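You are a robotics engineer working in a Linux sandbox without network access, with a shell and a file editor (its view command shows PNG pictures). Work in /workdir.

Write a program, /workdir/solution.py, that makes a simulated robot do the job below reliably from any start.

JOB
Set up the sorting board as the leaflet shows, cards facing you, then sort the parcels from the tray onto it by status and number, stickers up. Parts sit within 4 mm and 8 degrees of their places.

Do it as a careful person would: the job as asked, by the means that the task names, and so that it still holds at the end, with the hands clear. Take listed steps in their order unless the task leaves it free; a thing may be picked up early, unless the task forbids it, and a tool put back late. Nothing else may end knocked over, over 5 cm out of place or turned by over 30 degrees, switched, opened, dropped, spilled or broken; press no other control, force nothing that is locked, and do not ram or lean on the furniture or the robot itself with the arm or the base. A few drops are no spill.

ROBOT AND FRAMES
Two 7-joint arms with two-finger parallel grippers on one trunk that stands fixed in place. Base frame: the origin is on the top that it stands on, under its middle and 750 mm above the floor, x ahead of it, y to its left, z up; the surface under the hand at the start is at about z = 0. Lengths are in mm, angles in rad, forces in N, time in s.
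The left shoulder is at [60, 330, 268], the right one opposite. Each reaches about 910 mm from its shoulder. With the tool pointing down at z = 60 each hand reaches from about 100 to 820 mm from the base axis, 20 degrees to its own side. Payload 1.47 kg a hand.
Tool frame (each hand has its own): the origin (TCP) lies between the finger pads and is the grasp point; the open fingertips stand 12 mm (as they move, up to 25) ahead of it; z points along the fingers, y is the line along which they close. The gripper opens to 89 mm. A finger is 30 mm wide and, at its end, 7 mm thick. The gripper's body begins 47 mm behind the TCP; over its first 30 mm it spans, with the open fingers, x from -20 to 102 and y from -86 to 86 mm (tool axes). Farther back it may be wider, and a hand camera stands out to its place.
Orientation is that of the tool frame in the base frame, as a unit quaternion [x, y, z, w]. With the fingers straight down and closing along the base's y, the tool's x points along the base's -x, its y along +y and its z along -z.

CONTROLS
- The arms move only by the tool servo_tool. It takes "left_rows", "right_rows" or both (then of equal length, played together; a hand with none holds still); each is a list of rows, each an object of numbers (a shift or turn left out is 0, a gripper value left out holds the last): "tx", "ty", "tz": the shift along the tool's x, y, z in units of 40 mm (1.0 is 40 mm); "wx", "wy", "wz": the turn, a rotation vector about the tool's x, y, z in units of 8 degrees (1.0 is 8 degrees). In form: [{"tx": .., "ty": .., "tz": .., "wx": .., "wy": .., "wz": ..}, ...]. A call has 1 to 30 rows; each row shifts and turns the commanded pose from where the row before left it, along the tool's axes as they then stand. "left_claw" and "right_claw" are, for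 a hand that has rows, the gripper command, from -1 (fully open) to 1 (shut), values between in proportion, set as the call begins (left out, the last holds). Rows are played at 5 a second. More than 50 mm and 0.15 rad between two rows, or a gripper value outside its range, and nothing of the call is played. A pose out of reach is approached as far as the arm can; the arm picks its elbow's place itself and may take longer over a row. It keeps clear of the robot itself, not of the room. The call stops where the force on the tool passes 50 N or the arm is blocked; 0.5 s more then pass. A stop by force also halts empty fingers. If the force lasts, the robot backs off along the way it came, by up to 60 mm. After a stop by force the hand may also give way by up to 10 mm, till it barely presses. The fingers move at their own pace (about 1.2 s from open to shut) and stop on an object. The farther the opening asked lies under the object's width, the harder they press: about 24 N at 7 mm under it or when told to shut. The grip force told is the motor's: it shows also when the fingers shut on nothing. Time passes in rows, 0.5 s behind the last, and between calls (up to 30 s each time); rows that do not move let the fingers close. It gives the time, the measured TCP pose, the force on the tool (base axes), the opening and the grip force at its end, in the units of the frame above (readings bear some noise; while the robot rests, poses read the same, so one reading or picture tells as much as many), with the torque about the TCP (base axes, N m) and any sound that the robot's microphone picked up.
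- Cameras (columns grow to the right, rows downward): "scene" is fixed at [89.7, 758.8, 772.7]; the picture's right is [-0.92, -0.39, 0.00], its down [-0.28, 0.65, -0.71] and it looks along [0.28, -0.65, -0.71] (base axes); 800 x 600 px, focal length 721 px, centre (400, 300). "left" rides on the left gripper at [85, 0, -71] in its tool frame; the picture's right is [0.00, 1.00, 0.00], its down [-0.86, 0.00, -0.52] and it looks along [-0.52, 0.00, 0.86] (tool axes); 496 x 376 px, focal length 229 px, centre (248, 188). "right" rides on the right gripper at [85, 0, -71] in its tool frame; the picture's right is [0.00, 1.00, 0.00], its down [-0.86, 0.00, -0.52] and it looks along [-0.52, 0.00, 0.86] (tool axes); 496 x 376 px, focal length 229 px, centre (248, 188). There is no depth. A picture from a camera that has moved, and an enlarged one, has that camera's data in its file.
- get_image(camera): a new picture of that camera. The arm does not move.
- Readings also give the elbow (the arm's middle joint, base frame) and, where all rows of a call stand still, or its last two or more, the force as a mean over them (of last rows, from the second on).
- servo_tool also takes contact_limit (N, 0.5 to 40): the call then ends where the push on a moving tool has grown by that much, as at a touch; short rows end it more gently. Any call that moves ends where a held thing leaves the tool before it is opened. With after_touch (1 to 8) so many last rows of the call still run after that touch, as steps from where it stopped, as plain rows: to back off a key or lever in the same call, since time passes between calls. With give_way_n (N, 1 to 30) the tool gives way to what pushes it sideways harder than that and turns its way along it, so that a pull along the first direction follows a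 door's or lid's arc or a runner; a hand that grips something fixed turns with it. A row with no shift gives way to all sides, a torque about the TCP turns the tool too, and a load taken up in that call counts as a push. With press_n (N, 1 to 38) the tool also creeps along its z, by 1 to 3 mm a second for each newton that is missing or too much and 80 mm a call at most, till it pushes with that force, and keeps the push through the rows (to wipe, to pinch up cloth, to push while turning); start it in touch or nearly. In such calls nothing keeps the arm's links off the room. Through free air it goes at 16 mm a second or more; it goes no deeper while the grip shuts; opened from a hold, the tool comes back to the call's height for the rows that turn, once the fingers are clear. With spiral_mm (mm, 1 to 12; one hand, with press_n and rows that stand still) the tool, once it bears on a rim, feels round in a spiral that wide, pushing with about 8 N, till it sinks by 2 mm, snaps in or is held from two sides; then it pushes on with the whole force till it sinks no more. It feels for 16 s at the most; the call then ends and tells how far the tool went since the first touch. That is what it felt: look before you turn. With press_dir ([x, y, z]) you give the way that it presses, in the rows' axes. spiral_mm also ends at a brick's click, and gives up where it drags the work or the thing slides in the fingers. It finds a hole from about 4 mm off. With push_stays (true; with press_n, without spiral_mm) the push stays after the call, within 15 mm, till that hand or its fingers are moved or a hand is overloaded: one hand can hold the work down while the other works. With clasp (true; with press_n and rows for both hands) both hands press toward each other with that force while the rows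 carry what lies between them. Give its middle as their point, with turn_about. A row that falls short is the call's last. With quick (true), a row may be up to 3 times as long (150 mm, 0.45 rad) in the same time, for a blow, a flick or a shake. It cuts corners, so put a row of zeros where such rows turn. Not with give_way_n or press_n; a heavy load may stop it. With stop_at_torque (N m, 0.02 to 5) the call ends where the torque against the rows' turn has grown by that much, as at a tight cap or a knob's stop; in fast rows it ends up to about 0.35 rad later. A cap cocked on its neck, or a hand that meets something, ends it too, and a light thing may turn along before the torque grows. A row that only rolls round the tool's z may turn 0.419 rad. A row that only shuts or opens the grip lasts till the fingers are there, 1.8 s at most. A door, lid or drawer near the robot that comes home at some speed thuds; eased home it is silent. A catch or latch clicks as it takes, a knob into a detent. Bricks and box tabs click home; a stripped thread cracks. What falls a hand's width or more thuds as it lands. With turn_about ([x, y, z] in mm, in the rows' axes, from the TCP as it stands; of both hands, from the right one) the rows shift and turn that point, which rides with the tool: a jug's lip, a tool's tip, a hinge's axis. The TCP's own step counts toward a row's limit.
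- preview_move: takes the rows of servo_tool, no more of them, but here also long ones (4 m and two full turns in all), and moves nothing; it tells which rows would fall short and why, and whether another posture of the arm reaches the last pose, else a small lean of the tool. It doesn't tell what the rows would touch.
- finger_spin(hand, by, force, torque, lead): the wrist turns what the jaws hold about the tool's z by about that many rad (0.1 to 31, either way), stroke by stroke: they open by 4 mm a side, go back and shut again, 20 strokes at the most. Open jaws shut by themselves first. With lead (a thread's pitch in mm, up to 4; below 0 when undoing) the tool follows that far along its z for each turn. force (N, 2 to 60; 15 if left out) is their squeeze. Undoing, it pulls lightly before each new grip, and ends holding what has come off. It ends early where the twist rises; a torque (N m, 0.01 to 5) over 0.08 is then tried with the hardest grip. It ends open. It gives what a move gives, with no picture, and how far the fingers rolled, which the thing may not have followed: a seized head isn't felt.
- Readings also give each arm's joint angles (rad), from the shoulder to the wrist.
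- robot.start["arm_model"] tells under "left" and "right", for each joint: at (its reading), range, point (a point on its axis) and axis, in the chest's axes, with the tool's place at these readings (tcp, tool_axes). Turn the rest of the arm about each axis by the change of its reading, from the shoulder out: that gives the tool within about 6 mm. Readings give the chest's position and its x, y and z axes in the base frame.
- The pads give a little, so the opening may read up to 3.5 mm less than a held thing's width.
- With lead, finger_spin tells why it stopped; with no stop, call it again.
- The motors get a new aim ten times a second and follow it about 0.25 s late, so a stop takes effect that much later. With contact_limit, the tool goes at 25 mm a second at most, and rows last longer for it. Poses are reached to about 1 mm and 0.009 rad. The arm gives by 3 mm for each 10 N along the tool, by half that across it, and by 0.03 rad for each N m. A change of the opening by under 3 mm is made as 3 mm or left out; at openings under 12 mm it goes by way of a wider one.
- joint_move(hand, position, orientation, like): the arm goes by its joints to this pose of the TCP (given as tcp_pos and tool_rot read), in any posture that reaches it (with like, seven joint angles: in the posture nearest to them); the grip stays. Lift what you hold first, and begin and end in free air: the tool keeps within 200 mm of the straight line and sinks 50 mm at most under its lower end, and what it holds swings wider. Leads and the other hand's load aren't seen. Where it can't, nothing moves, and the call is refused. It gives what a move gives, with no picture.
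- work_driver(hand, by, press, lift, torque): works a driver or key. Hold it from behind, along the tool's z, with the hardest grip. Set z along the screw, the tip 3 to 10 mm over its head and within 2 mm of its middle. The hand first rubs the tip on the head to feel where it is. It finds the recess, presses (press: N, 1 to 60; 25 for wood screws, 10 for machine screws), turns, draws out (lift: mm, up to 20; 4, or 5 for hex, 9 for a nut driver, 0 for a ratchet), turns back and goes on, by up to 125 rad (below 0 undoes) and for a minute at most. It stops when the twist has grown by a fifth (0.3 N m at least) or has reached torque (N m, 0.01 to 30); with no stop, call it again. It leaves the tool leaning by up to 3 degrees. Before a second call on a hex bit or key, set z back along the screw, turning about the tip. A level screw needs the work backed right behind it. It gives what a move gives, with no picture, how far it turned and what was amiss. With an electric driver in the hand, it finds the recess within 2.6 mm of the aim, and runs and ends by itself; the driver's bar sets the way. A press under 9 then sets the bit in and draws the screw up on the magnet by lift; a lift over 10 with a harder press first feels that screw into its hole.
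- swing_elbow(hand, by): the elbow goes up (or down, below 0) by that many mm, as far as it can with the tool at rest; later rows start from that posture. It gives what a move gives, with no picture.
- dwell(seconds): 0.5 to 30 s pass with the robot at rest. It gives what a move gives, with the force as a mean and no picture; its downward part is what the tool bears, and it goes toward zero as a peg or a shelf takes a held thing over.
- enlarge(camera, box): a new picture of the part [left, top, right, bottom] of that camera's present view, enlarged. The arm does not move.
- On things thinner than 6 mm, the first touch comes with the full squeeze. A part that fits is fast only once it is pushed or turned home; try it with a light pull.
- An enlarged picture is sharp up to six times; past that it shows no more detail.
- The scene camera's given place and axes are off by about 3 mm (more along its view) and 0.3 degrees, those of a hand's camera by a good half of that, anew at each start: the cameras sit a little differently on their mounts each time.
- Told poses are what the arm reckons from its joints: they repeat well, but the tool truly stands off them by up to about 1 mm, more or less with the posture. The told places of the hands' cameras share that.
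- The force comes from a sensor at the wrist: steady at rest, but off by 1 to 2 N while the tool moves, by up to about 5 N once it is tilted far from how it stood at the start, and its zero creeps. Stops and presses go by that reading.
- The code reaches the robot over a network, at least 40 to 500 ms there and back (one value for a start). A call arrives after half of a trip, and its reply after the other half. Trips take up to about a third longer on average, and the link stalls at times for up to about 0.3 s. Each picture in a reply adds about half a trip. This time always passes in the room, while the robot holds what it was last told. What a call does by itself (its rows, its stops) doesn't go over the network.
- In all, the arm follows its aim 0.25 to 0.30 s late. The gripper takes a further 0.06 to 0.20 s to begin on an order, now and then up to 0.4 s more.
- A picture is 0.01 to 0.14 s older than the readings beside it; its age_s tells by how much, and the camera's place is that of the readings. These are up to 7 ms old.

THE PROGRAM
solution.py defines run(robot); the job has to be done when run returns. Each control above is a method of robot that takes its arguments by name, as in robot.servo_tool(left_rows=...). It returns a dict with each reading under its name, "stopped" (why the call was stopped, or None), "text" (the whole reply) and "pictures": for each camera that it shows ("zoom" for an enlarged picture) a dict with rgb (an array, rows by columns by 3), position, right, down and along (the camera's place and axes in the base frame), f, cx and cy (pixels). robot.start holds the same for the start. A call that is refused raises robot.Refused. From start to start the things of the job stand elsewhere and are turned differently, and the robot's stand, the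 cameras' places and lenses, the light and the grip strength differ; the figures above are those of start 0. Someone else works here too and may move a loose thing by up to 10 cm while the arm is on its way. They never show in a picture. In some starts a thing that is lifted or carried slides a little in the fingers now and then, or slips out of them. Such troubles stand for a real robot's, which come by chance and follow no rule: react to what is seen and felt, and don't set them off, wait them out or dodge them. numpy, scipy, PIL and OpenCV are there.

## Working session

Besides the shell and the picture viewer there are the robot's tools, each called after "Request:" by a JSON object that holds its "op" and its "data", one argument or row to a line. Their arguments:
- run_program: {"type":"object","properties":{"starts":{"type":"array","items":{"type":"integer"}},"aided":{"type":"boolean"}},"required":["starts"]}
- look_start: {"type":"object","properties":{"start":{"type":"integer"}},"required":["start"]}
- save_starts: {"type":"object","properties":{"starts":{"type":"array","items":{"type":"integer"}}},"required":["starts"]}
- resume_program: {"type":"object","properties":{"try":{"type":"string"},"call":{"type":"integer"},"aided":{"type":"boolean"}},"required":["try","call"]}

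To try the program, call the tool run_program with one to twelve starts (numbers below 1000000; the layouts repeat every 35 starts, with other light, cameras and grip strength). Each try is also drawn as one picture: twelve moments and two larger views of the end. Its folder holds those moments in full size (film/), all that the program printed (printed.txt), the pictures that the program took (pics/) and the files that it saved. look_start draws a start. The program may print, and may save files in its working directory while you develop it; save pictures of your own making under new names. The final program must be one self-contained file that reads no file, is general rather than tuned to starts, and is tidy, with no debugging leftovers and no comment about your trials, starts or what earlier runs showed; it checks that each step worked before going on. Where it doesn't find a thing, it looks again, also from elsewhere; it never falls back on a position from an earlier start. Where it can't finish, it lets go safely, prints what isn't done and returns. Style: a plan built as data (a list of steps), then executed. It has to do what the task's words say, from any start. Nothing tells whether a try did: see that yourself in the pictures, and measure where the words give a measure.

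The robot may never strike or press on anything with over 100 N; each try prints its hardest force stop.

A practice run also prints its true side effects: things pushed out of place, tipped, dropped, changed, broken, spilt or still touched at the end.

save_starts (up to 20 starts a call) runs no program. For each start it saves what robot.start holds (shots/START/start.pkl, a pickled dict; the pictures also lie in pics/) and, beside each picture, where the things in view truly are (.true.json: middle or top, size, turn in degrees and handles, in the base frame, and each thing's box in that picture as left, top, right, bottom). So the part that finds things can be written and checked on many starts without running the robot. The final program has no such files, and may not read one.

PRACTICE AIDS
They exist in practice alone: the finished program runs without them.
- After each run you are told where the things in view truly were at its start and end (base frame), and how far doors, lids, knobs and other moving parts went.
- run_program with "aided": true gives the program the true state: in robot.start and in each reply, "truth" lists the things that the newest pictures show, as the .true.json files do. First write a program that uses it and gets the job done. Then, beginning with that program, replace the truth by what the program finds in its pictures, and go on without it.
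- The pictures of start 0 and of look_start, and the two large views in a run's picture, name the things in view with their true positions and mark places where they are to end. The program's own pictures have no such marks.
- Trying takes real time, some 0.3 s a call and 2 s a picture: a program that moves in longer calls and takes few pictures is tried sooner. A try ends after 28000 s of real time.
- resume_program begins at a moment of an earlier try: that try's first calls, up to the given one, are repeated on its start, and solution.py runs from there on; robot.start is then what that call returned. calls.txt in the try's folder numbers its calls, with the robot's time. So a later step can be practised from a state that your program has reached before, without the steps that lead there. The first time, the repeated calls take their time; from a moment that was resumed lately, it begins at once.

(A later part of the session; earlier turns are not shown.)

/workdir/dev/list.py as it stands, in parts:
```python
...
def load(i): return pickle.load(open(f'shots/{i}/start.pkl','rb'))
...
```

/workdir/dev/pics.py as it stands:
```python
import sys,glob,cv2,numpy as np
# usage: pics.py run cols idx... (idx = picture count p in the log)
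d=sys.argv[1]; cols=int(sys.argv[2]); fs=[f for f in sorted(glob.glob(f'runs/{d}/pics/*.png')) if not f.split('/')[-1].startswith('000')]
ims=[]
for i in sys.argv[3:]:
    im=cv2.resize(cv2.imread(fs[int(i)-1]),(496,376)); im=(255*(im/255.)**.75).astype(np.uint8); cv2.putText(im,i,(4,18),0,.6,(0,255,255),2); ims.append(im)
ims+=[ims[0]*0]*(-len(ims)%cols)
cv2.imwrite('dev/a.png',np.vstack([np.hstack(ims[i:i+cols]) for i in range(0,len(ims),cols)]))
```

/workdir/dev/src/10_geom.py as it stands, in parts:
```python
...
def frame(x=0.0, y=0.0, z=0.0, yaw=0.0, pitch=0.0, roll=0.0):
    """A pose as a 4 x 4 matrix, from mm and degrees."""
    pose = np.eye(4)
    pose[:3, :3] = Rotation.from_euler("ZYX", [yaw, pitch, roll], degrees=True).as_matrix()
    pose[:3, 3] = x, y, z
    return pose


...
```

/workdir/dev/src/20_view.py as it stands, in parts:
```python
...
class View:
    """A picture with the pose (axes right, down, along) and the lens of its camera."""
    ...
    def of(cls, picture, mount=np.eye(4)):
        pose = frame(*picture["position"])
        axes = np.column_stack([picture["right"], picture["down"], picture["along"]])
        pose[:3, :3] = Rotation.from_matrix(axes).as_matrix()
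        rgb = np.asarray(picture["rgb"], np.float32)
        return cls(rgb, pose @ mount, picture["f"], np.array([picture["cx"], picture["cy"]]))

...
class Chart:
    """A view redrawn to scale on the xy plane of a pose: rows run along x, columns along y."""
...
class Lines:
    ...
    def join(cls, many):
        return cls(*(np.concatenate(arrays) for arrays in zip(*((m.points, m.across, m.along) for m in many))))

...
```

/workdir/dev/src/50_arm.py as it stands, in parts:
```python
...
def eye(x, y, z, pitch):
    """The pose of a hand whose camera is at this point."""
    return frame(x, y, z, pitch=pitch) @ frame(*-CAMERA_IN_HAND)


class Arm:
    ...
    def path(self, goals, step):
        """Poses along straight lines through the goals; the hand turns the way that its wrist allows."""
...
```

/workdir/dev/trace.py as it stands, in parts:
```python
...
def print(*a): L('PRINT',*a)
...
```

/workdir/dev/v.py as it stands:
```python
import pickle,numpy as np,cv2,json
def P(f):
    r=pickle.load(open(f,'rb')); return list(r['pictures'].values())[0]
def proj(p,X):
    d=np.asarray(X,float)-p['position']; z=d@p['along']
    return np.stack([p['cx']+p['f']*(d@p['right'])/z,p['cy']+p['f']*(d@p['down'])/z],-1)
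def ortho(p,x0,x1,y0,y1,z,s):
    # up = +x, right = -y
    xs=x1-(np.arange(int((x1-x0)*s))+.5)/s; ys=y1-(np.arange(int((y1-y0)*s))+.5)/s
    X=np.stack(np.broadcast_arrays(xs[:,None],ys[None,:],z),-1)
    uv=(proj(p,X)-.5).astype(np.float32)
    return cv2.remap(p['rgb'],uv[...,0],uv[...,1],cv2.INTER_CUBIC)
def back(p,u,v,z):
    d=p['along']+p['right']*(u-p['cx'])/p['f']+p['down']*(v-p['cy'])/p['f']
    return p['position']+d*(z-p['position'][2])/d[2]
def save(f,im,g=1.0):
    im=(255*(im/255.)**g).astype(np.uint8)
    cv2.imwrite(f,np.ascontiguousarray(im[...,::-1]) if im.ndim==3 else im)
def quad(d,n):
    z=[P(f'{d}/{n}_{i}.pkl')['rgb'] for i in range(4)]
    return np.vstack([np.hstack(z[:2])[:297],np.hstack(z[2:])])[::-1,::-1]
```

```bash
cd /workdir && for s in 6 14; do grep -E "fit|mount" runs/012_start$s/log.txt | grep "^\[" | tail -6| cut -c1-150; done; grep -h "camera_mount" runs/012_start{0,3,25,29}/log.txt | cut -c30-150; grep -B2 "board has moved" runs/012_start25/log.txt | grep fit | cut -c1-200; grep -h in_hand runs/012_start{0,3,25,29}/log.txt | grep -v parcel | cut -c1-130
```

```text
[50s c30 p10]    fit <312.6 23.4 -3.9 90.5 0.2 -0.0> -> (<309.2 24.6 -4.5 90.6 0.1 0.1>, ([55 46 66 60]))
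[50s c30 p10]    fit <312.6 23.4 -3.9 90.5 0.2 -0.0> -> (<311.9 24.7 -4.4 90.7 0.2 -0.1>, ([47 52 64 54]))
[50s c30 p10]    fit <312.6 23.4 -3.9 90.5 0.2 -0.0> -> (<311.8 25.0 -4.6 90.6 0.2 -0.1>, ([43 42 58 51]))
[50s c30 p10]    fit <312.6 23.4 -3.9 90.5 0.2 -0.0> -> (<309.5 24.7 -4.3 90.6 0.1 0.1>, ([52 42 62 54]))
[50s c30 p10]    fit <312.6 23.4 -3.9 90.5 0.2 -0.0> -> (<311.3 24.8 -7.7 88.8 2.1 -0.2>, ([ 8 14 24 24]))
[50s c30 p10]    fit <312.6 23.4 -3.9 90.5 0.2 -0.0> -> (<312.6 20.0 -3.9 90.7 0.2 0.0>, ([ 0 37  0  0]))
[87s c55 p16]    fit <327.4 -183.4 0.8 -1.3 -0.1 0.2> -> (<326.2 -183.2 -0.0 -1.3 -0.1 0.1>, ([52 47 65 69]))
[87s c55 p16]    fit <327.4 -183.4 0.8 -1.3 -0.1 0.2> -> (<330.7 -184.6 0.1 -1.3 -0.1 0.0>, ([30  0 54 63]))
[87s c55 p16]    fit <327.4 -183.4 0.8 -1.3 -0.1 0.2> -> (<330.5 -184.8 0.4 -1.3 -0.0 0.0>, ([30  0 50 56]))
[87s c55 p16]    fit <327.4 -183.4 0.8 -1.3 -0.1 0.2> -> (<326.2 -183.6 -0.2 -1.3 -0.1 0.1>, ([46 38 62 62]))
[87s c55 p16]    fit <327.4 -183.4 0.8 -1.3 -0.1 0.2> -> (<328.3 -185.5 -0.1 -1.3 -0.2 0.2>, ([45 41 60 53]))
[87s c55 p16]    fit <327.4 -183.4 0.8 -1.3 -0.1 0.2> -> (<328.5 -185.4 -0.1 -1.3 -0.2 0.1>, ([49 48 67 62]))
 (, , , , , ) <325.6 -96.6 -0.2 -1.3 -0.2 0.1> -> <-1.5 -0.5 -0.5 0.1 0.0 -0.1>
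 (, , , , , ) <325.6 -96.6 -0.2 -1.3 -0.2 0.1> -> <1.4 0.9 -2.0 -0.1 -0.1 0.3>
 (, , , , , ) <316.2 -0.9 1.3 1.1 0.2 0.0> -> <-1.5 2.1 0.3 -0.0 0.0 0.1>
 (, , , , , ) <316.2 -0.9 1.3 1.1 0.2 0.0> -> <-0.2 0.8 2.0 -0.0 -0.1 -0.0>
 (, , , , , ) <326.2 9.6 -0.4 -0.6 -0.2 -0.0> -> <2.9 -1.0 -0.2 -0.1 0.0 -0.1>
 (, , , , , ) <326.2 9.6 -0.4 -0.6 -0.2 -0.0> -> <-0.1 1.5 -1.8 0.1 0.2 0.2>
 (, , , , , ) <297.7 3.1 -1.8 3.2 0.1 0.1> -> <-1.1 -0.5 -0.1 0.1 0.0 -0.0>
 (, , , , , ) <297.7 3.1 -1.8 3.2 0.1 0.1> -> <1.1 0.6 5.9 -0.0 0.1 0.1>
[91s c65 p21]    fit <326.2 9.6 0.0 -0.6 -0.2 -0.0> -> (<326.9 9.6 -0.8 -0.5 0.1 -0.1>, ([35 37  0  0]))
[114s c81 p26]    fit <326.2 9.6 0.0 -0.6 -0.2 -0.0> -> (<326.6 9.6 -0.8 -0.5 -0.1 -0.0>, ([27 32  0  0]))
[137s c97 p31]    fit <326.2 9.6 0.0 -0.6 -0.2 -0.0> -> (<326.5 10.8 -1.3 -0.6 0.0 0.0>, ([38 36  0  1]))
[654s c573 p255]    fit <326.5 7.0 0.0 -0.6 0.0 0.0> -> (<326.4 7.2 -0.3 -0.5 -0.1 -0.3>, ([ 4  5  0 23], [ 0  0 10 14], [ 0  3 17 12], [0 0 1 3], [0 0 0 0], [0 0 0 0], [0 0 0 0]))
[725s c646 p294]    fit <326.5 7.0 0.0 -0.6 0.0 0.0> -> (<325.6 6.3 -0.5 -0.7 0.1 -0.1>, ([ 4  2  0 18], [ 0  0  9 13], [ 0  3 11 10], [0 0 0 0], [0 0 0 0], [0 0 0 0], [0 0 0 0]))
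[1192s c1054 p466]    fit <326.7 6.6 0.0 -0.5 0.0 0.0> -> (<326.8 6.7 -0.3 -0.6 -0.1 -0.1>, ([7 3 4 9], [0 0 0 0], [ 0  3 17 18], [ 0  0 13 12], [0 0 0 0], [0 0 0 0], [0 0 0 0]))
[1230s c1091 p485]    fit <326.7 6.6 0.0 -0.5 0.0 0.0> -> (<326.6 6.7 -0.4 -0.6 -0.1 -0.2>, ([7 4 5 9], [0 0 0 0], [ 0  3 17 18], [ 0  0 12 12], [0 0 0 0], [0 0 0 0], [0 0 0 0]))
[119s c66 p22]    in_hand  divider <-58.9 -0.6 -0.2 0.0 -0.2 -0.0> -> <-56.9 0.2 -0.2 -0.1 -0.2 -0.0>
[163s c92 p31]    in_hand  divider <-58.0 0.2 0.6 -0.3 -0.0 0.1> -> <-56.6 0.3 0.6 -0.1 -0.0 0.1>
[207s c118 p40]    in_hand  divider <-58.2 -0.2 -0.2 -0.1 -0.2 -0.2> -> <-56.5 0.2 -0.2 -0.3 -0.2 -0.2>
[249s c144 p49]    in_hand  divider <-57.9 0.8 0.1 -0.2 -0.0 -0.0> -> <-56.7 0.3 0.1 -0.2 -0.0 -0.0>
[290s c170 p58]    in_hand  divider <-58.5 -0.1 0.6 0.1 0.0 0.3> -> <-56.6 0.5 0.6 -0.3 0.0 0.3>
[348s c209 p77]    in_hand  yellow card <0.1 -0.1 0.2 0.2 -0.1 0.2> -> <0.0 0.8 0.2 -0.4 -0.1 0.2>
[401s c239 p86]    in_hand  blue card <-0.5 -0.3 -0.3 -0.1 0.0 -0.0> -> <-0.9 0.6 -0.3 -0.3 0.0 -0.0>
[448s c268 p98]    in_hand  green card <0.9 0.2 -0.8 0.2 0.2 -0.0> -> <-0.0 0.7 -0.8 -0.3 0.2 -0.0>
[492s c293 p107]    in_hand  red card <-0.4 -0.1 -0.0 -179.7 0.1 0.2> -> <-1.4 -0.9 -0.0 179.7 0.1 0.2>
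[551s c336 p129]    in_hand  red card <0.1 0.3 -0.2 -0.1 -0.2 -0.0> -> <-0.0 0.7 -0.2 -0.3 -0.2 -0.0>
[108s c66 p22]    in_hand  divider <-58.4 -0.4 -0.1 0.2 -0.2 -0.0> -> <-56.9 0.2 -0.1 -0.3 -0.2 -0.0>
[148s c92 p31]    in_hand  divider <-57.6 -0.2 -0.2 0.3 -0.1 -0.0> -> <-56.2 0.1 -0.2 -0.2 -0.1 -0.0>
[190s c120 p40]    in_hand  divider <-58.0 -0.2 -0.5 0.1 -0.2 -0.0> -> <-56.6 0.3 -0.5 -0.1 -0.2 -0.0>
[236s c149 p49]    in_hand  divider <-57.9 -0.3 -0.2 0.0 0.1 -0.5> -> <-56.5 0.3 -0.2 -0.2 0.1 -0.5>
[273s c175 p58]    in_hand  divider <-58.7 -0.3 0.3 0.1 -0.1 0.1> -> <-56.7 0.3 0.3 -0.1 -0.1 0.1>
[326s c217 p79]    in_hand  yellow card <-0.4 -0.4 0.2 -0.1 -0.2 -0.0> -> <-1.1 -0.8 0.2 0.2 -0.2 -0.0>
[382s c253 p94]    in_hand  blue card <0.2 0.5 0.2 0.0 -0.1 -0.1> -> <-0.6 -1.2 0.2 0.1 -0.1 -0.1>
[432s c290 p112]    in_hand  green card <0.4 0.6 0.2 -0.1 0.1 -0.2> -> <-0.4 -0.8 0.2 0.0 0.1 -0.2>
[493s c336 p134]    in_hand  green card <-0.9 0.6 0.3 0.1 0.2 -0.3> -> <-4.8 -0.7 0.4 0.0 0.2 -0.3>
[543s c368 p146]    in_hand  red card <-0.5 -0.2 -0.5 0.1 -0.4 0.1> -> <-1.2 -0.9 -0.5 -0.0 -0.4 0.1>
[160s c114 p37]    in_hand  divider <-58.5 -0.2 -0.2 -179.9 0.0 -0.2> -> <-56.6 -0.6 -0.2 179.7 0.0 -0.2>
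[198s c143 p46]    in_hand  divider <-57.7 -0.1 0.1 179.9 0.0 -0.1> -> <-56.2 -0.8 0.1 -180.0 0.0 -0.1>
[258s c198 p73]    in_hand  divider <-57.7 0.2 0.2 179.8 -0.1 0.2> -> <-56.8 -0.7 0.2 180.0 -0.1 0.2>
[356s c301 p132]    in_hand  yellow card <-0.3 -0.1 0.5 -0.3 -0.2 0.0> -> <-0.5 -0.7 0.5 -0.1 -0.2 0.0>
[394s c332 p144]    in_hand  blue card <0.0 -0.1 -0.4 0.1 0.0 0.1> -> <-0.7 -0.8 -0.4 0.1 0.0 0.1>
[441s c373 p162]    in_hand  green card <-0.3 -0.1 0.3 0.4 -0.1 -0.1> -> <-1.1 -0.3 0.3 -0.0 -0.1 -0.1>
[490s c419 p184]    in_hand  green card <0.3 -0.1 -0.3 -0.3 -0.1 -0.2> -> <-2.8 -0.3 -0.3 -0.3 -0.1 -0.2>
[533s c460 p204]    in_hand  red card <-0.9 -0.8 -0.8 0.1 -0.2 -0.0> -> <-1.7 -0.4 -0.8 0.1 -0.2 -0.0>
[95s c66 p22]    in_hand  divider <-58.2 0.3 0.0 179.7 0.1 -0.2> -> <-56.8 0.5 0.0 -179.9 0.1 -0.2>
[131s c92 p31]    in_hand  divider <-58.9 0.7 -0.0 179.8 0.1 -0.3> -> <-57.8 1.0 -0.0 179.9 0.1 -0.3>
[167s c119 p40]    in_hand  divider <-58.3 0.3 0.9 180.0 -0.1 0.3> -> <-58.2 0.5 0.9 -179.9 -0.1 0.3>
[203s c147 p49]    in_hand  divider <-58.3 -0.2 0.3 -179.8 0.0 -0.2> -> <-58.4 0.9 0.3 179.9 0.0 -0.2>
[236s c173 p58]    in_hand  divider <-58.4 0.7 -0.0 179.8 -0.1 0.1> -> <-58.3 0.8 -0.0 180.0 -0.1 0.1>
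[276s c200 p67]    in_hand  yellow card <0.2 0.2 -0.3 -0.2 -0.1 0.1> -> <-1.1 0.3 -0.3 -0.1 -0.1 0.1>
[343s c263 p102]    in_hand  yellow card <0.0 0.1 0.5 -0.3 -0.0 0.0> -> <-1.5 0.0 0.5 0.1 -0.0 0.0>
[388s c293 p112]    in_hand  blue card <-0.5 -0.2 -0.4 0.1 0.2 0.2> -> <-1.0 0.2 -0.4 -0.2 0.2 0.2>
[423s c318 p121]    in_hand  green card <-0.8 0.2 0.5 0.1 -0.3 0.1> -> <-2.2 0.3 0.5 -0.1 -0.3 0.1>
[474s c362 p142]    in_hand  green card <0.2 0.1 -0.4 -0.2 0.2 0.3> -> <-4.7 0.6 -0.3 -0.1 0.2 0.3>
[515s c390 p151]    in_hand  red card <0.0 -0.5 0.1 0.3 -0.4 0.2> -> <-0.3 0.5 0.1 -0.1 -0.4 0.2>
```

```bash
cd /workdir && f(){ sed 's/ q \[[^]]*\]//; s/TOUCH.*/TOUCH/; s/ F \[[^]]*\]//' | cut -c1-150; }; awk '/c293 p107.*in_hand/,/PRINT/' runs/012_start0/log.txt | head -14| f; awk '/c289 p111.*fit/,/PRINT/' runs/012_start3/log.txt | head -22| f;  awk '/c373 p162.*in_hand/,/PRINT/' runs/012_start25/log.txt | head -14| f; python3 dev/pics.py 012_start3 4 111 112 115 149
```

```text
[492s c293 p107]    in_hand  red card <-0.4 -0.1 -0.0 -179.7 0.1 0.2> -> <-1.4 -0.9 -0.0 179.7 0.1 0.2>
[495s c294 p107]       . s r 3  <466.8 -252.4 105.2 -91.5 -0.2 0.0> w 4.70
[495s c294 p107]    TRUTH lane card 466.0 -252.0 72.0 -92.0 1 80.0 5.0 70.0
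[497s c295 p107]       . s r 9 {'contact_limit': 6} <467.2 -253.6 97.9 -91.6 -0.2 0.0> w 4.70 stopped in row 6 (right hand): TOUCH
[497s c295 p107]    TRUTH lane card 466.0 -253.0 65.0 -92.0 1 80.0 5.0 70.0
[498s c296 p107]       . s r 16 {'contact_limit': 4} <467.4 -253.4 97.8 -91.6 -0.1 -0.1> w 4.70 stopped in row 3 (right hand): TOUCH
[498s c296 p107]    TRUTH lane card 467.0 -253.0 65.0 -92.0 1 80.0 5.0 70.0
[500s c297 p107]       . s r 1 {'right_claw': 0.49} <467.4 -253.2 97.7 -91.6 -0.1 -0.1> w 22.70
[500s c297 p107]    TRUTH lane card 466.0 -247.0 56.0 -91.0 12 80.0 5.0 70.0
[501s c298 p107]       . s r 2  <467.1 -253.3 135.0 -91.5 0.2 -0.1> w 22.70
[504s c299 p107]       . s r 1 {'right_claw': -1.0} <467.2 -253.5 135.3 -91.5 0.2 -0.1> w 88.90
[508s c300 p107]       . s r 16  <416.5 -250.5 300.1 -0.0 -24.1 -0.3> w 88.90
[508s c302 p109]    fit <325.5 -97.0 0.0 -1.7 0.0 0.0> -> (<326.0 -96.5 -0.5 -1.7 -0.1 -0.1>, ([35 27 36 42], [0 0 0 0], [0 0 0 0], [ 3  3 14 14], [ 3
[508s c302 p109]    track_board   -> True
[432s c289 p111]    fit <316.8 1.5 0.0 1.1 0.0 0.0> -> (<317.9 1.6 1.9 1.1 0.0 -0.1>, ([24 26 14 46], [0 0 0 0], [0 0 0 0], [ 3  0 14 14], [ 3  0 19 1
[432s c289 p111]    track_board   -> True
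[432s c290 p112]    fit <463.7 -45.7 175.2 90.8 -0.1 -0.4> -> (<465.1 -46.4 175.2 90.8 -0.1 -0.4>, ([ 3  0 16 21]))
[432s c290 p112]    in_hand  green card <0.4 0.6 0.2 -0.1 0.1 -0.2> -> <-0.4 -0.8 0.2 0.0 0.1 -0.2>
[435s c291 p112]       . s r 3  <462.2 -45.8 107.5 91.3 -0.1 0.1> w 4.80
[435s c291 p112]    TRUTH lane card 462.0 -44.0 76.0 -89.0 0 80.0 5.0 70.0
[436s c292 p112]       . s r 2  <463.2 -45.8 108.7 90.8 0.4 0.2> w 4.80
[436s c292 p112]    TRUTH lane card 463.0 -44.0 77.0 -89.0 1 80.0 5.0 70.0
[439s c293 p112]       . s r 9 {'contact_limit': 6} <463.1 -44.0 97.1 91.0 -0.3 0.2> w 4.80 stopped in row 9 (right hand): TOUCH
[439s c293 p112]    TRUTH lane card 463.0 -42.0 65.0 -89.0 0 80.0 5.0 70.0
[440s c294 p112]       . s r 13 {'contact_limit': 4} <463.4 -43.9 97.1 91.0 -0.3 0.2> w 4.80 stopped in row 3 (right hand): TOUCH
[440s c294 p112]    TRUTH lane card 464.0 -41.0 65.0 -89.0 0 80.0 5.0 70.0
[442s c295 p112]       . s r 1 {'right_claw': 0.49} <463.4 -43.9 97.1 91.0 -0.3 0.2> w 22.80
[442s c295 p112]    TRUTH lane card 463.0 -48.0 57.0 -89.0 12 80.0 5.0 70.0
[443s c296 p112]       . s r 2  <462.9 -44.7 134.3 91.0 -0.3 -0.0> w 22.80
[445s c297 p112]       . s r 1 {'right_claw': -1.0} <463.1 -44.0 134.2 91.0 -0.3 0.2> w 88.80
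[449s c298 p112]       . s r 16  <414.6 -45.2 301.2 0.0 -24.2 -0.1> w 88.80
[449s c300 p114]    fit <317.9 1.6 0.0 1.1 0.0 0.0> -> (<316.8 1.4 1.4 1.1 -0.0 -0.0>, ([48 36 54 64], [0 0 0 0], [ 3  2 16 18], [ 3  3 24 24], [ 3  3
[449s c300 p114]    track_board   -> True
[449s c301 p115]    fit <462.7 -45.9 85.7 91.1 0.0 0.0> -> (<462.8 -54.4 80.6 90.6 -0.0 0.0>, ([ 3  3 24 24]))
[449s c301 p115]    inspect green card False  board <316.8 1.4 1.4 1.1 0.0 0.0> sticker 
[449s c301 p115] PRINT green card: it doesn't sit in its place
[441s c373 p162]    in_hand  green card <-0.3 -0.1 0.3 0.4 -0.1 -0.1> -> <-1.1 -0.3 0.3 -0.0 -0.1 -0.1>
[443s c374 p162]       . s r 3  <470.5 -44.9 105.3 89.4 0.1 -0.1> w 4.80
[443s c374 p162]    TRUTH lane card 471.0 -42.0 75.0 -91.0 0 80.0 5.0 70.0
[444s c375 p162]       . s r 2  <471.3 -44.2 105.6 89.4 -0.0 -0.2> w 4.80
[444s c375 p162]    TRUTH lane card 471.0 -41.0 75.0 -91.0 0 80.0 5.0 70.0
[446s c376 p162]       . s r 8 {'contact_limit': 6} <472.0 -44.2 95.2 89.7 0.0 0.2> w 4.80 stopped in row 8 (right hand): TOUCH
[446s c376 p162]    TRUTH lane card 472.0 -41.0 65.0 -90.0 0 80.0 5.0 70.0
[447s c377 p162]       . s r 13 {'contact_limit': 4} <472.2 -44.3 95.2 89.6 0.0 0.2> w 4.80 stopped in row 3 (right hand): TOUCH
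[447s c377 p162]    TRUTH lane card 472.0 -42.0 65.0 -90.0 0 80.0 5.0 70.0
[448s c378 p162]       . s r 1 {'right_claw': 0.49} <472.1 -44.3 95.1 89.6 0.0 0.2> w 22.80
[448s c378 p162]    TRUTH lane card 472.0 -47.0 56.0 -91.0 12 80.0 5.0 70.0
[449s c379 p162]       . s r 2  <471.6 -44.1 134.2 89.6 -0.1 0.2> w 22.80
[451s c380 p162]       . s r 1 {'right_claw': -1.0} <471.8 -43.9 134.5 89.6 -0.1 0.2> w 88.80
[455s c381 p162]       . s r 16  <423.5 -46.0 301.6 -0.1 -23.9 0.2> w 88.80
```

View /workdir/dev/a.png

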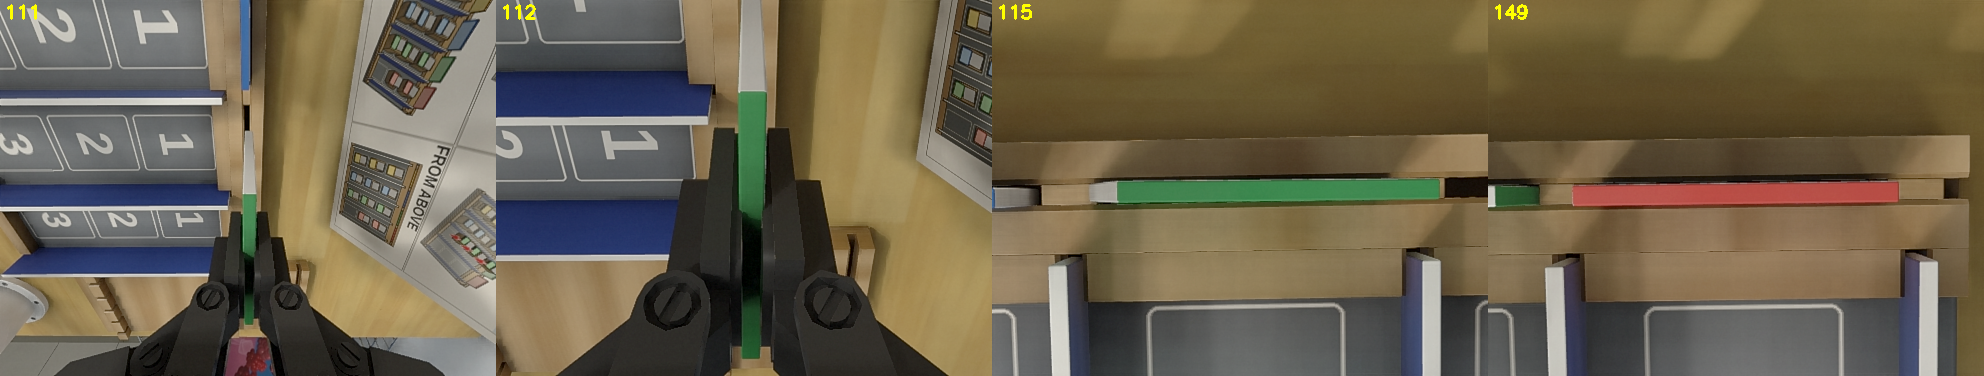

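```bash
cd /workdir && cat > dev/slides.py <<'E'
import sys,re,glob,numpy as np
for f in sorted(glob.glob(f'runs/{sys.argv[1]}_*/log.txt')):
    for l in open(f):
        if 'in_hand' in l and '->' in l and l[0]=='[':
            v=[np.array(x.split(),float) for x in re.findall(r'<([-\d. ]+)>',l)]
            if len(v)<2: continue
            d=v[-1]-v[0]
            if max(abs(d[[0,2,4]]))>float(sys.argv[2]): print(f.split('/')[1],l.strip()[:150])
E
python3 dev/slides.py 012 1.5 | grep parcel; grep -h "out of reach" runs/012*/log.txt | cut -c1-250 | head; grep -h "choose_grip" runs/012_start29/log.txt | sed 's/(<.*>) ->/->/' | cut -c20-140 | tail -11; grep -hE " (choose|inspect)|TOUCH" runs/012_start3/log.txt | grep -A4 "choose_grip  divider" | sed 's/ q \[[^]]*\]//; s/TOUCH.*/TOUCH/; s/ F \[[^]]*\]//' | cut -c1-150 | grep -v choose
```

```text
012_start25 [1017s c916 p413]    in_hand  green parcel 1 <0.5 0.5 3.0 -0.2 -0.3 -0.1> -> <7.3 0.0 8.7 0.0 -2.8 0.0>
012_start29 [590s c446 p169]    in_hand  yellow parcel 2 <0.0 -0.3 -3.0 0.2 -14.2 -0.1> -> <1.9 0.0 -5.7 0.0 -11.1 0.0>
012_start29 [809s c606 p223]    in_hand  green parcel 2 <0.0 -0.4 -5.3 0.1 -0.3 -0.2> -> <0.5 0.0 -8.2 0.0 1.0 0.0>
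012_start29 [854s c643 p240]    in_hand  green parcel 3 <-1.2 -0.1 1.9 -0.1 -13.9 -0.2> -> <0.8 0.0 -2.5 0.0 -11.9 0.0>
012_start29 [924s c693 p258]    in_hand  red parcel 2 <-0.6 -0.5 -5.5 0.3 0.3 -0.0> -> <-1.4 0.0 -18.5 0.0 -0.2 0.0>
 choose_grip  yellow parcel 1 <411.8 292.5 45.4 -1.6 -0.0 0.1> -> (left, <0.0 0.0 -3.0 0.0 0.0 0.0>, <72.0 150.0 55.7 0.0
 choose_grip  yellow parcel 2 <196.6 449.9 37.2 5.5 0.0 -0.0> -> (left, <0.0 0.0 2.8 0.0 14.0 0.0>, <-12.0 150.0 47.5 0.0
 choose_grip  yellow parcel 3 <200.3 293.0 49.6 -0.2 0.2 0.1> -> (right, <0.0 0.0 -3.0 0.0 0.0 0.0>, <-96.0 150.0 59.9 0.
 choose_grip  blue parcel 1 <411.4 369.7 43.2 -7.9 -0.0 0.0> -> (left, <0.0 0.0 -3.0 0.0 0.0 0.0>, <72.0 50.0 53.5 0.0 0.
 choose_grip  blue parcel 2 <409.5 526.1 36.5 -4.7 0.0 -0.0> -> (left, <0.0 0.0 3.5 0.0 0.0 0.0>, <-12.0 50.0 46.8 0.0 0.
 choose_grip  blue parcel 3 <306.6 448.2 48.4 -0.5 0.1 -0.0> -> (left, <0.0 0.0 -3.0 0.0 0.0 0.0>, <-96.0 50.0 58.7 0.0 0
 choose_grip  green parcel 1 <304.5 370.7 41.4 -0.8 0.2 0.1> -> (left, <0.0 0.0 -1.4 0.0 0.0 0.0>, <72.0 -50.0 51.7 0.0 0
 choose_grip  green parcel 2 <303.0 526.4 35.2 -6.2 0.0 -0.1> -> (left, <0.0 0.0 4.8 0.0 0.0 0.0>, <-12.0 -50.0 45.5 0.0 
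 choose_grip  green parcel 3 <199.4 370.4 45.9 -0.3 0.0 -0.0> -> (left, <0.0 0.0 -3.0 0.0 14.0 0.0>, <-96.0 -50.0 56.2 0.
 choose_grip  red parcel 1 <410.6 449.3 40.3 1.2 -0.0 -0.0> -> (left, <0.0 0.0 -0.3 0.0 0.0 0.0>, <72.0 -150.0 50.6 0.0 0
 choose_grip  red parcel 2 <307.9 292.4 34.7 -0.1 0.2 0.4> -> (left, <0.0 0.0 5.3 0.0 0.0 0.0>, <-12.0 -150.0 45.0 0.0 0.
[117s c70 p22]       . s r 13 {'contact_limit': 4} <359.6 202.1 59.5 1.5 0.0 -0.0> w 4.80 stopped in row 12 (right hand): TOUCH
[124s c77 p25]    inspect divider 1 True <-1.2 0.1 44.7 0.3 0.0 -0.0> board <316.9 1.4 1.1 1.0 0.0 0.0> sticker 
[160s c98 p31]       . s r 13 {'contact_limit': 4} <360.7 102.4 60.4 1.0 0.1 0.2> w 4.80 stopped in row 10 (right hand): TOUCH
[167s c105 p34]    inspect divider 2 True <-1.1 0.9 44.2 -0.0 -0.0 -0.0> board <317.1 1.2 1.2 1.0 0.0 0.0> sticker 
[199s c124 p40]       . s r 13 {'contact_limit': 4} <363.2 2.1 60.4 1.1 0.1 0.0> w 4.80 stopped in row 12 (right hand): TOUCH
[207s c131 p43]    inspect divider 3 True <-1.0 0.2 44.7 -0.1 0.0 -0.0> board <317.2 1.7 1.6 1.1 0.0 0.0> sticker 
[245s c153 p49]       . s r 14 {'contact_limit': 4} <364.4 -98.2 60.6 1.1 0.3 0.0> w 4.80 stopped in row 11 (right hand): TOUCH
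[252s c160 p52]    inspect divider 4 True <-1.2 0.1 44.1 0.0 0.0 0.0> board <317.2 1.1 1.2 1.0 0.0 0.0> sticker 
[283s c180 p58]       . s r 13 {'contact_limit': 4} <367.1 -197.6 59.3 1.0 0.1 0.3> w 4.80 stopped in row 12 (right hand): TOUCH
[290s c187 p61]    inspect divider 5 True <-1.3 0.7 44.4 -0.0 -0.0 -0.0> board <317.2 1.2 1.2 1.0 0.0 0.0> sticker 
[334s c220 p79]       . s r 11 {'contact_limit': 4} <459.1 155.2 83.6 90.8 0.2 -0.2> w 4.80 stopped in row 11 (right hand): TOUCH
```

View /workdir/runs/012_start25/film.png

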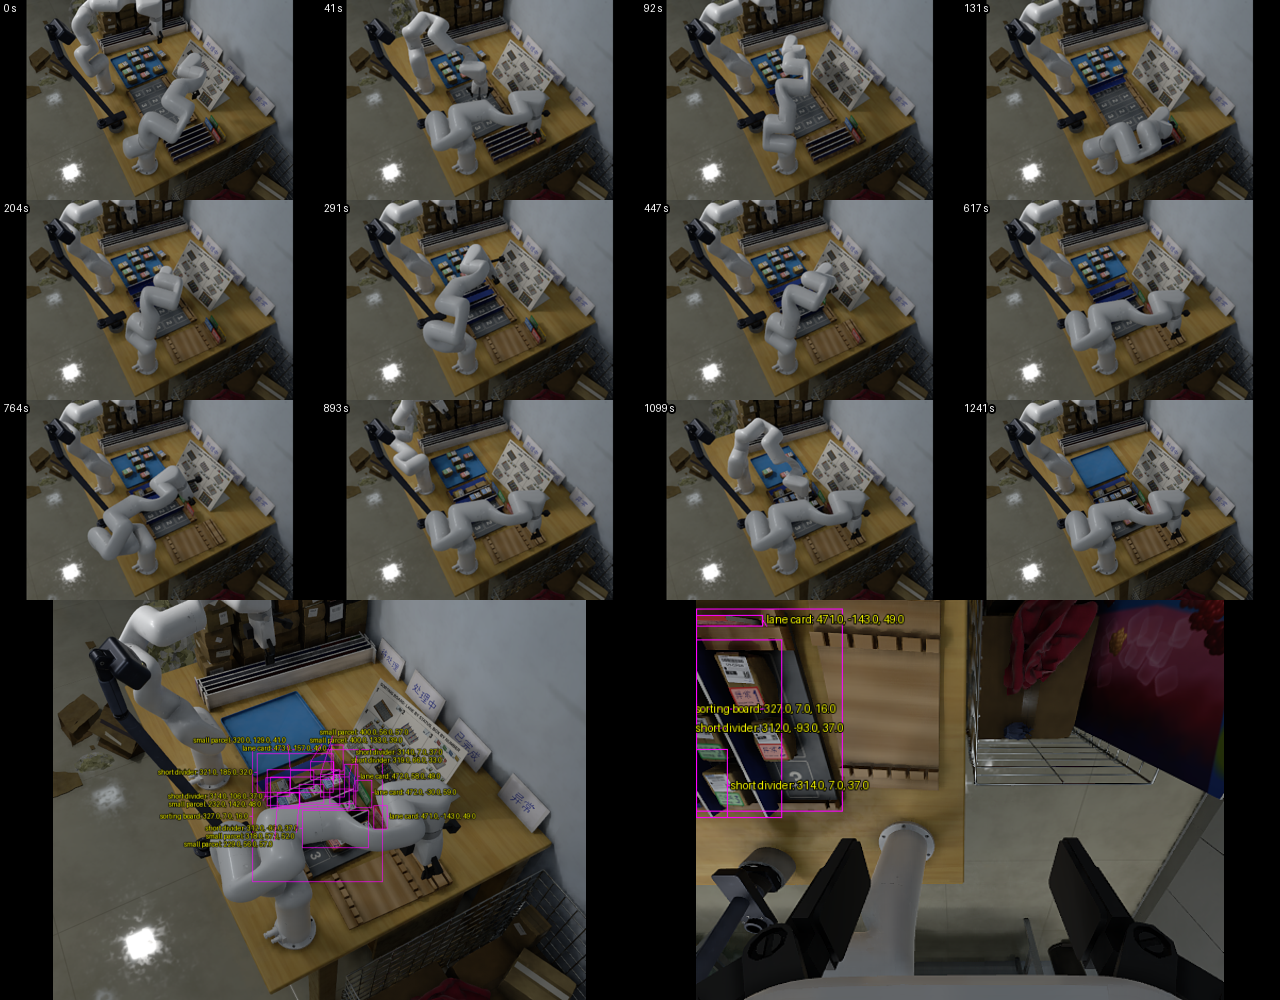

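```bash
cd /workdir && cat > dev/held.py <<'E'
# true pose of the held thing relative to the hand, per carry
import sys,re,glob,numpy as np
for f in sorted(glob.glob(f'runs/{sys.argv[1]}*/log.txt')):
    hand=None; seq=[]; step=''
    def flush():
        global seq
        if len(seq)>1:
            a=np.array([s[1] for s in seq])
            if np.ptp(a,axis=0).max()>float(sys.argv[2]):
                keep=[0]+[i for i in range(1,len(a)) if np.abs(a[i]-a[i-1]).max()>1.4]
                print(f.split('/')[1],step,' '.join(f'{seq[i][0]}:{np.round(a[i]).astype(int)}' for i in keep))
        seq=[]
    for l in open(f):
        if '>> put' in l: flush(); step=l.split('put')[1].strip()
        m=re.search(r'c(\d+) p\d+\]\s+\. s (\w) \d+ .*?<([-\d. ]+)> F .* w ([\d.]+)',l)
        if m:
            hand=np.array(m[3].split(),float); c=m[1]
            if '_claw' in l:
                shut="claw': 1.0" in l
                if not shut: flush()
        elif 'TRUTH' in l and hand is not None and step and globals().get('shut'):
            t=l.split('TRUTH')[1].split(); v=np.array(t[2:7],float)
            if t[1] in step and np.linalg.norm(v[:3]-hand[:3])<(75 if t[1]=='divider' else 50):
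                d=v[:3]-hand[:3]; y=np.radians(hand[3]); seq.append((c,[d[0]*np.cos(y)+d[1]*np.sin(y),d[2],v[4]]))
E
python3 dev/held.py 012_start29 0.1; python3 dev/held.py 012_start[03] 2.5;  grep -B8 "c693 p258.*in_hand" runs/012_start29/log.txt | sed 's/ q \[[^]]*\]//' | cut -c1-150; python3 dev/pics.py 012_start29 4 169 223 240 258
```

```text
012_start29 divider 1 63:[-58 -20   0] 64:[-58 -27   4] 70:[-58 -21   0]
012_start29 divider 2 89:[-59 -20   0]
012_start29 divider 3 116:[-58 -21   0]
012_start29 divider 4 143:[-58 -20   0]
012_start29 divider 5 170:[-58 -21   0]
012_start29 yellow card 196:[  0 -32   0]
012_start29 yellow card 259:[  9 -37  12]
012_start29 blue card 290:[  0 -33   0] 294:[ -1 -38   0]
012_start29 green card 315:[ -1 -30   0]
012_start29 green card 358:[ 13 -27  12] 363:[ 12 -22  43] 364:[ 11 -20  46] 365:[ 10 -16  57] 366:[  8 -13  64]
012_start29 red card 386:[ -1 -32   0]
012_start29 yellow parcel 1 417:[ -1 -18   0]
012_start29 yellow parcel 2 442:[  1 -20   0] 443:[  2 -23   3] 447:[  3 -22   0]
012_start29 yellow parcel 3 469:[ -2 -20   0]
012_start29 blue parcel 1 499:[  0 -16   0]
012_start29 blue parcel 2 524:[  2 -19   0]
012_start29 blue parcel 3 549:[ -1 -19   0]
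012_start3 green card 332:[ 13 -29  12] 337:[ 14 -24  41] 338:[ 14 -21  47] 339:[ 13 -17  57] 340:[ 12 -14  64]
[915s c688 p256]       . s l 8 {'contact_limit': 6} <308.4 291.3 38.7 -0.5 0.2 0.6> F [-0.9  0.5  0.4] w 65.90
[917s c689 p256]       . s l 1 {'left_claw': 1.0} <308.3 291.8 39.0 -0.5 0.2 0.3> F [-0.9  0.4  0.7] w 51.90
[919s c690 p256]       . s l 6  <308.0 291.5 135.2 -0.5 0.2 0.3> F [-0.7  0.7  0.2] w 51.90
[919s c690 p256]    pick  red parcel 2 <307.9 292.4 34.7 -0.1 0.2 0.4> <0.0 0.0 5.3 0.0 0.0 0.0> -> <-0.6 -0.5 -5.5 0.3 0.3 -0.0>
[924s c691 p256]       . s l 17  <295.1 -146.1 141.2 2.7 -0.2 -0.1> F [-0.7  0.4  0. ] w 51.90
[924s c692 p257]    fit <298.4 3.8 0.0 3.2 0.0 0.0> -> (<297.9 3.3 -1.8 3.2 0.1 0.0>, ([6 3 0 6], [0 0 0 0], [0 0 3 1], [ 0  1 18 18], [ 0  3 14 15], 
[924s c692 p257]    track_board   -> True
[924s c693 p258]    fit <292.1 -146.6 135.7 3.0 0.0 -0.1> -> (<276.6 -147.7 122.6 0.3 -0.4 1.5>, ([10 10  5  5]))
[924s c693 p258]    in_hand  red parcel 2 <-0.6 -0.5 -5.5 0.3 0.3 -0.0> -> <-1.4 0.0 -18.5 0.0 -0.2 0.0>
```

View /workdir/dev/a.png

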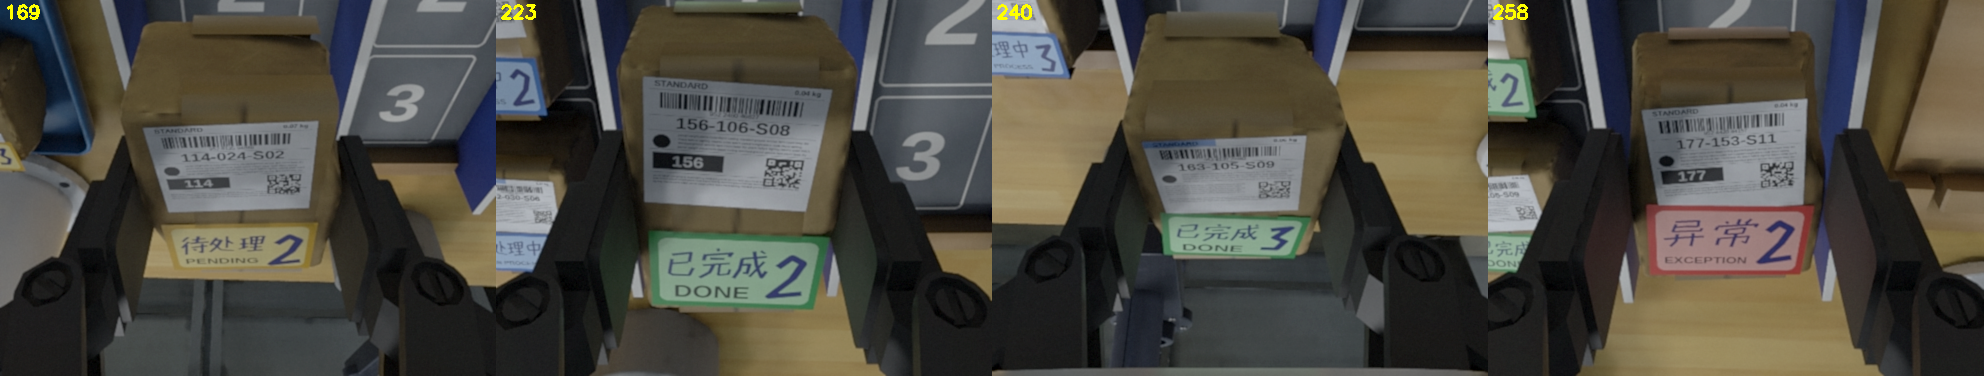

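```bash
cd /workdir && cat > dev/off.py <<'E'
import sys,glob,time,pickle,re,json,os; sys.path.insert(0,'/workdir/dev')
from v import save
exec(''.join(open(f).read() for f in sorted(glob.glob('/workdir/dev/src/*.py'))))
np.set_printoptions(suppress=True,precision=2,linewidth=200)
def S(x): return 'None' if x is None else '<'+' '.join(f'{v:.1f}' for v in [*x[:3,3],*Rotation.from_matrix(x[:3,:3]).as_euler('ZYX',degrees=True)])+'>'
def poses(l): return [frame(*map(float,x.split())) for x in re.findall(r'<([-\d. ]+)>',l)]
class Run:
    def __init__(s,d):
        s.d=d; s.fs=sorted([f for f in glob.glob(f'/workdir/runs/{d}/pics/*.png') if not f.split('/')[-1].startswith('000')],key=lambda f:int(f.split('/')[-1].split('_')[0]))
        s.lines=[l for l in open(f'/workdir/runs/{d}/log.txt') if l[0]=='[']; s.mount={}; s.hand={}; m={'l':np.eye(4),'r':np.eye(4)}; h='l'; hp=None
        for l in s.lines:
            p=s.p(l)
            for q in range(max(s.mount,default=0)+1,p+1): s.mount[q]=m[h]; s.hand[q]=hp
            k=re.search(r'\. [sj] (\w) ',l)
            if k: h=k[1]; hp=poses(l)[0]
            if 'camera_mount' in l: m[h]=poses(l.split('->')[1])[0]
    def p(s,l): return int(re.search(r' p(\d+)\]',l)[1])
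    def view(s,p):
        f=s.fs[p-1]; j=json.load(open(f[:-3]+'json')); j['rgb']=cv2.imread(f)[...,::-1]
        return View.of(j,s.mount[p])
    def grep(s,pat): return [(s.p(l),l) for l in s.lines if re.search(pat,l)]
def mont(ims,cols,f='/workdir/dev/a.png',g=.8):
    ims=[np.clip(i,0,255) for i in ims]; ims+=[ims[0]*0]*(-len(ims)%cols)
    save(f,np.vstack([np.hstack(ims[i:i+cols]) for i in range(0,len(ims),cols)]),g)
E
cat runs/012_start3/pics/0*zoom.json | head -c 500; sed -i "s/fs=\[f for f in sorted(glob.glob(f'runs\/{d}\/pics\/\*.png'))/fs=[f for f in sorted(glob.glob(f'runs\/{d}\/pics\/*.png'),key=lambda f:int(f.split('\/')[-1].split('_')[0]))/" dev/pics.py
```

```text
{"position": [400.9, -60.5, 480.9], "right": [0.0003, -1.0, 0.003], "down": [-0.9918, 0.0, 0.1278], "along": [-0.1278, -0.003, -0.9918], "f": 458.6, "cx": 248.0, "cy": 376.0, "age_s": 0.015}{"position": [400.9, -60.3, 480.8], "right": [0.0005, -1.0, 0.0027], "down": [-0.9918, -0.0002, 0.1278], "along": [-0.1278, -0.0028, -0.9918], "f": 458.6, "cx": 248.0, "cy": 0.0, "age_s": 0.03}{"position": [400.1, -1.0, 478.9], "right": [0.0007, -1.0, 0.0002], "down": [-0.9921, -0.0006, 0.1258], "along": [-0.
```

```bash
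cd /workdir && cat > dev/t3.py <<'E'
from off import *
ims=[]
for d in ('012_start0','012_start3','012_start29'):
    R=Run(d)
    for p,l in R.grep(r' find .*parcel'):
        v=R.view(p); pose=poses(l)[0]
        c=Chart(v,pose,48,24,.3).rgb[::-1,::-1].copy(); c[160,:8]=255
        for x in (-40,-30,30,40): c[int(160-x/.3),:8]=255
        ims.append(c)
mont(ims,11)
E
python3 dev/t3.py
```

```text
(no output)
```

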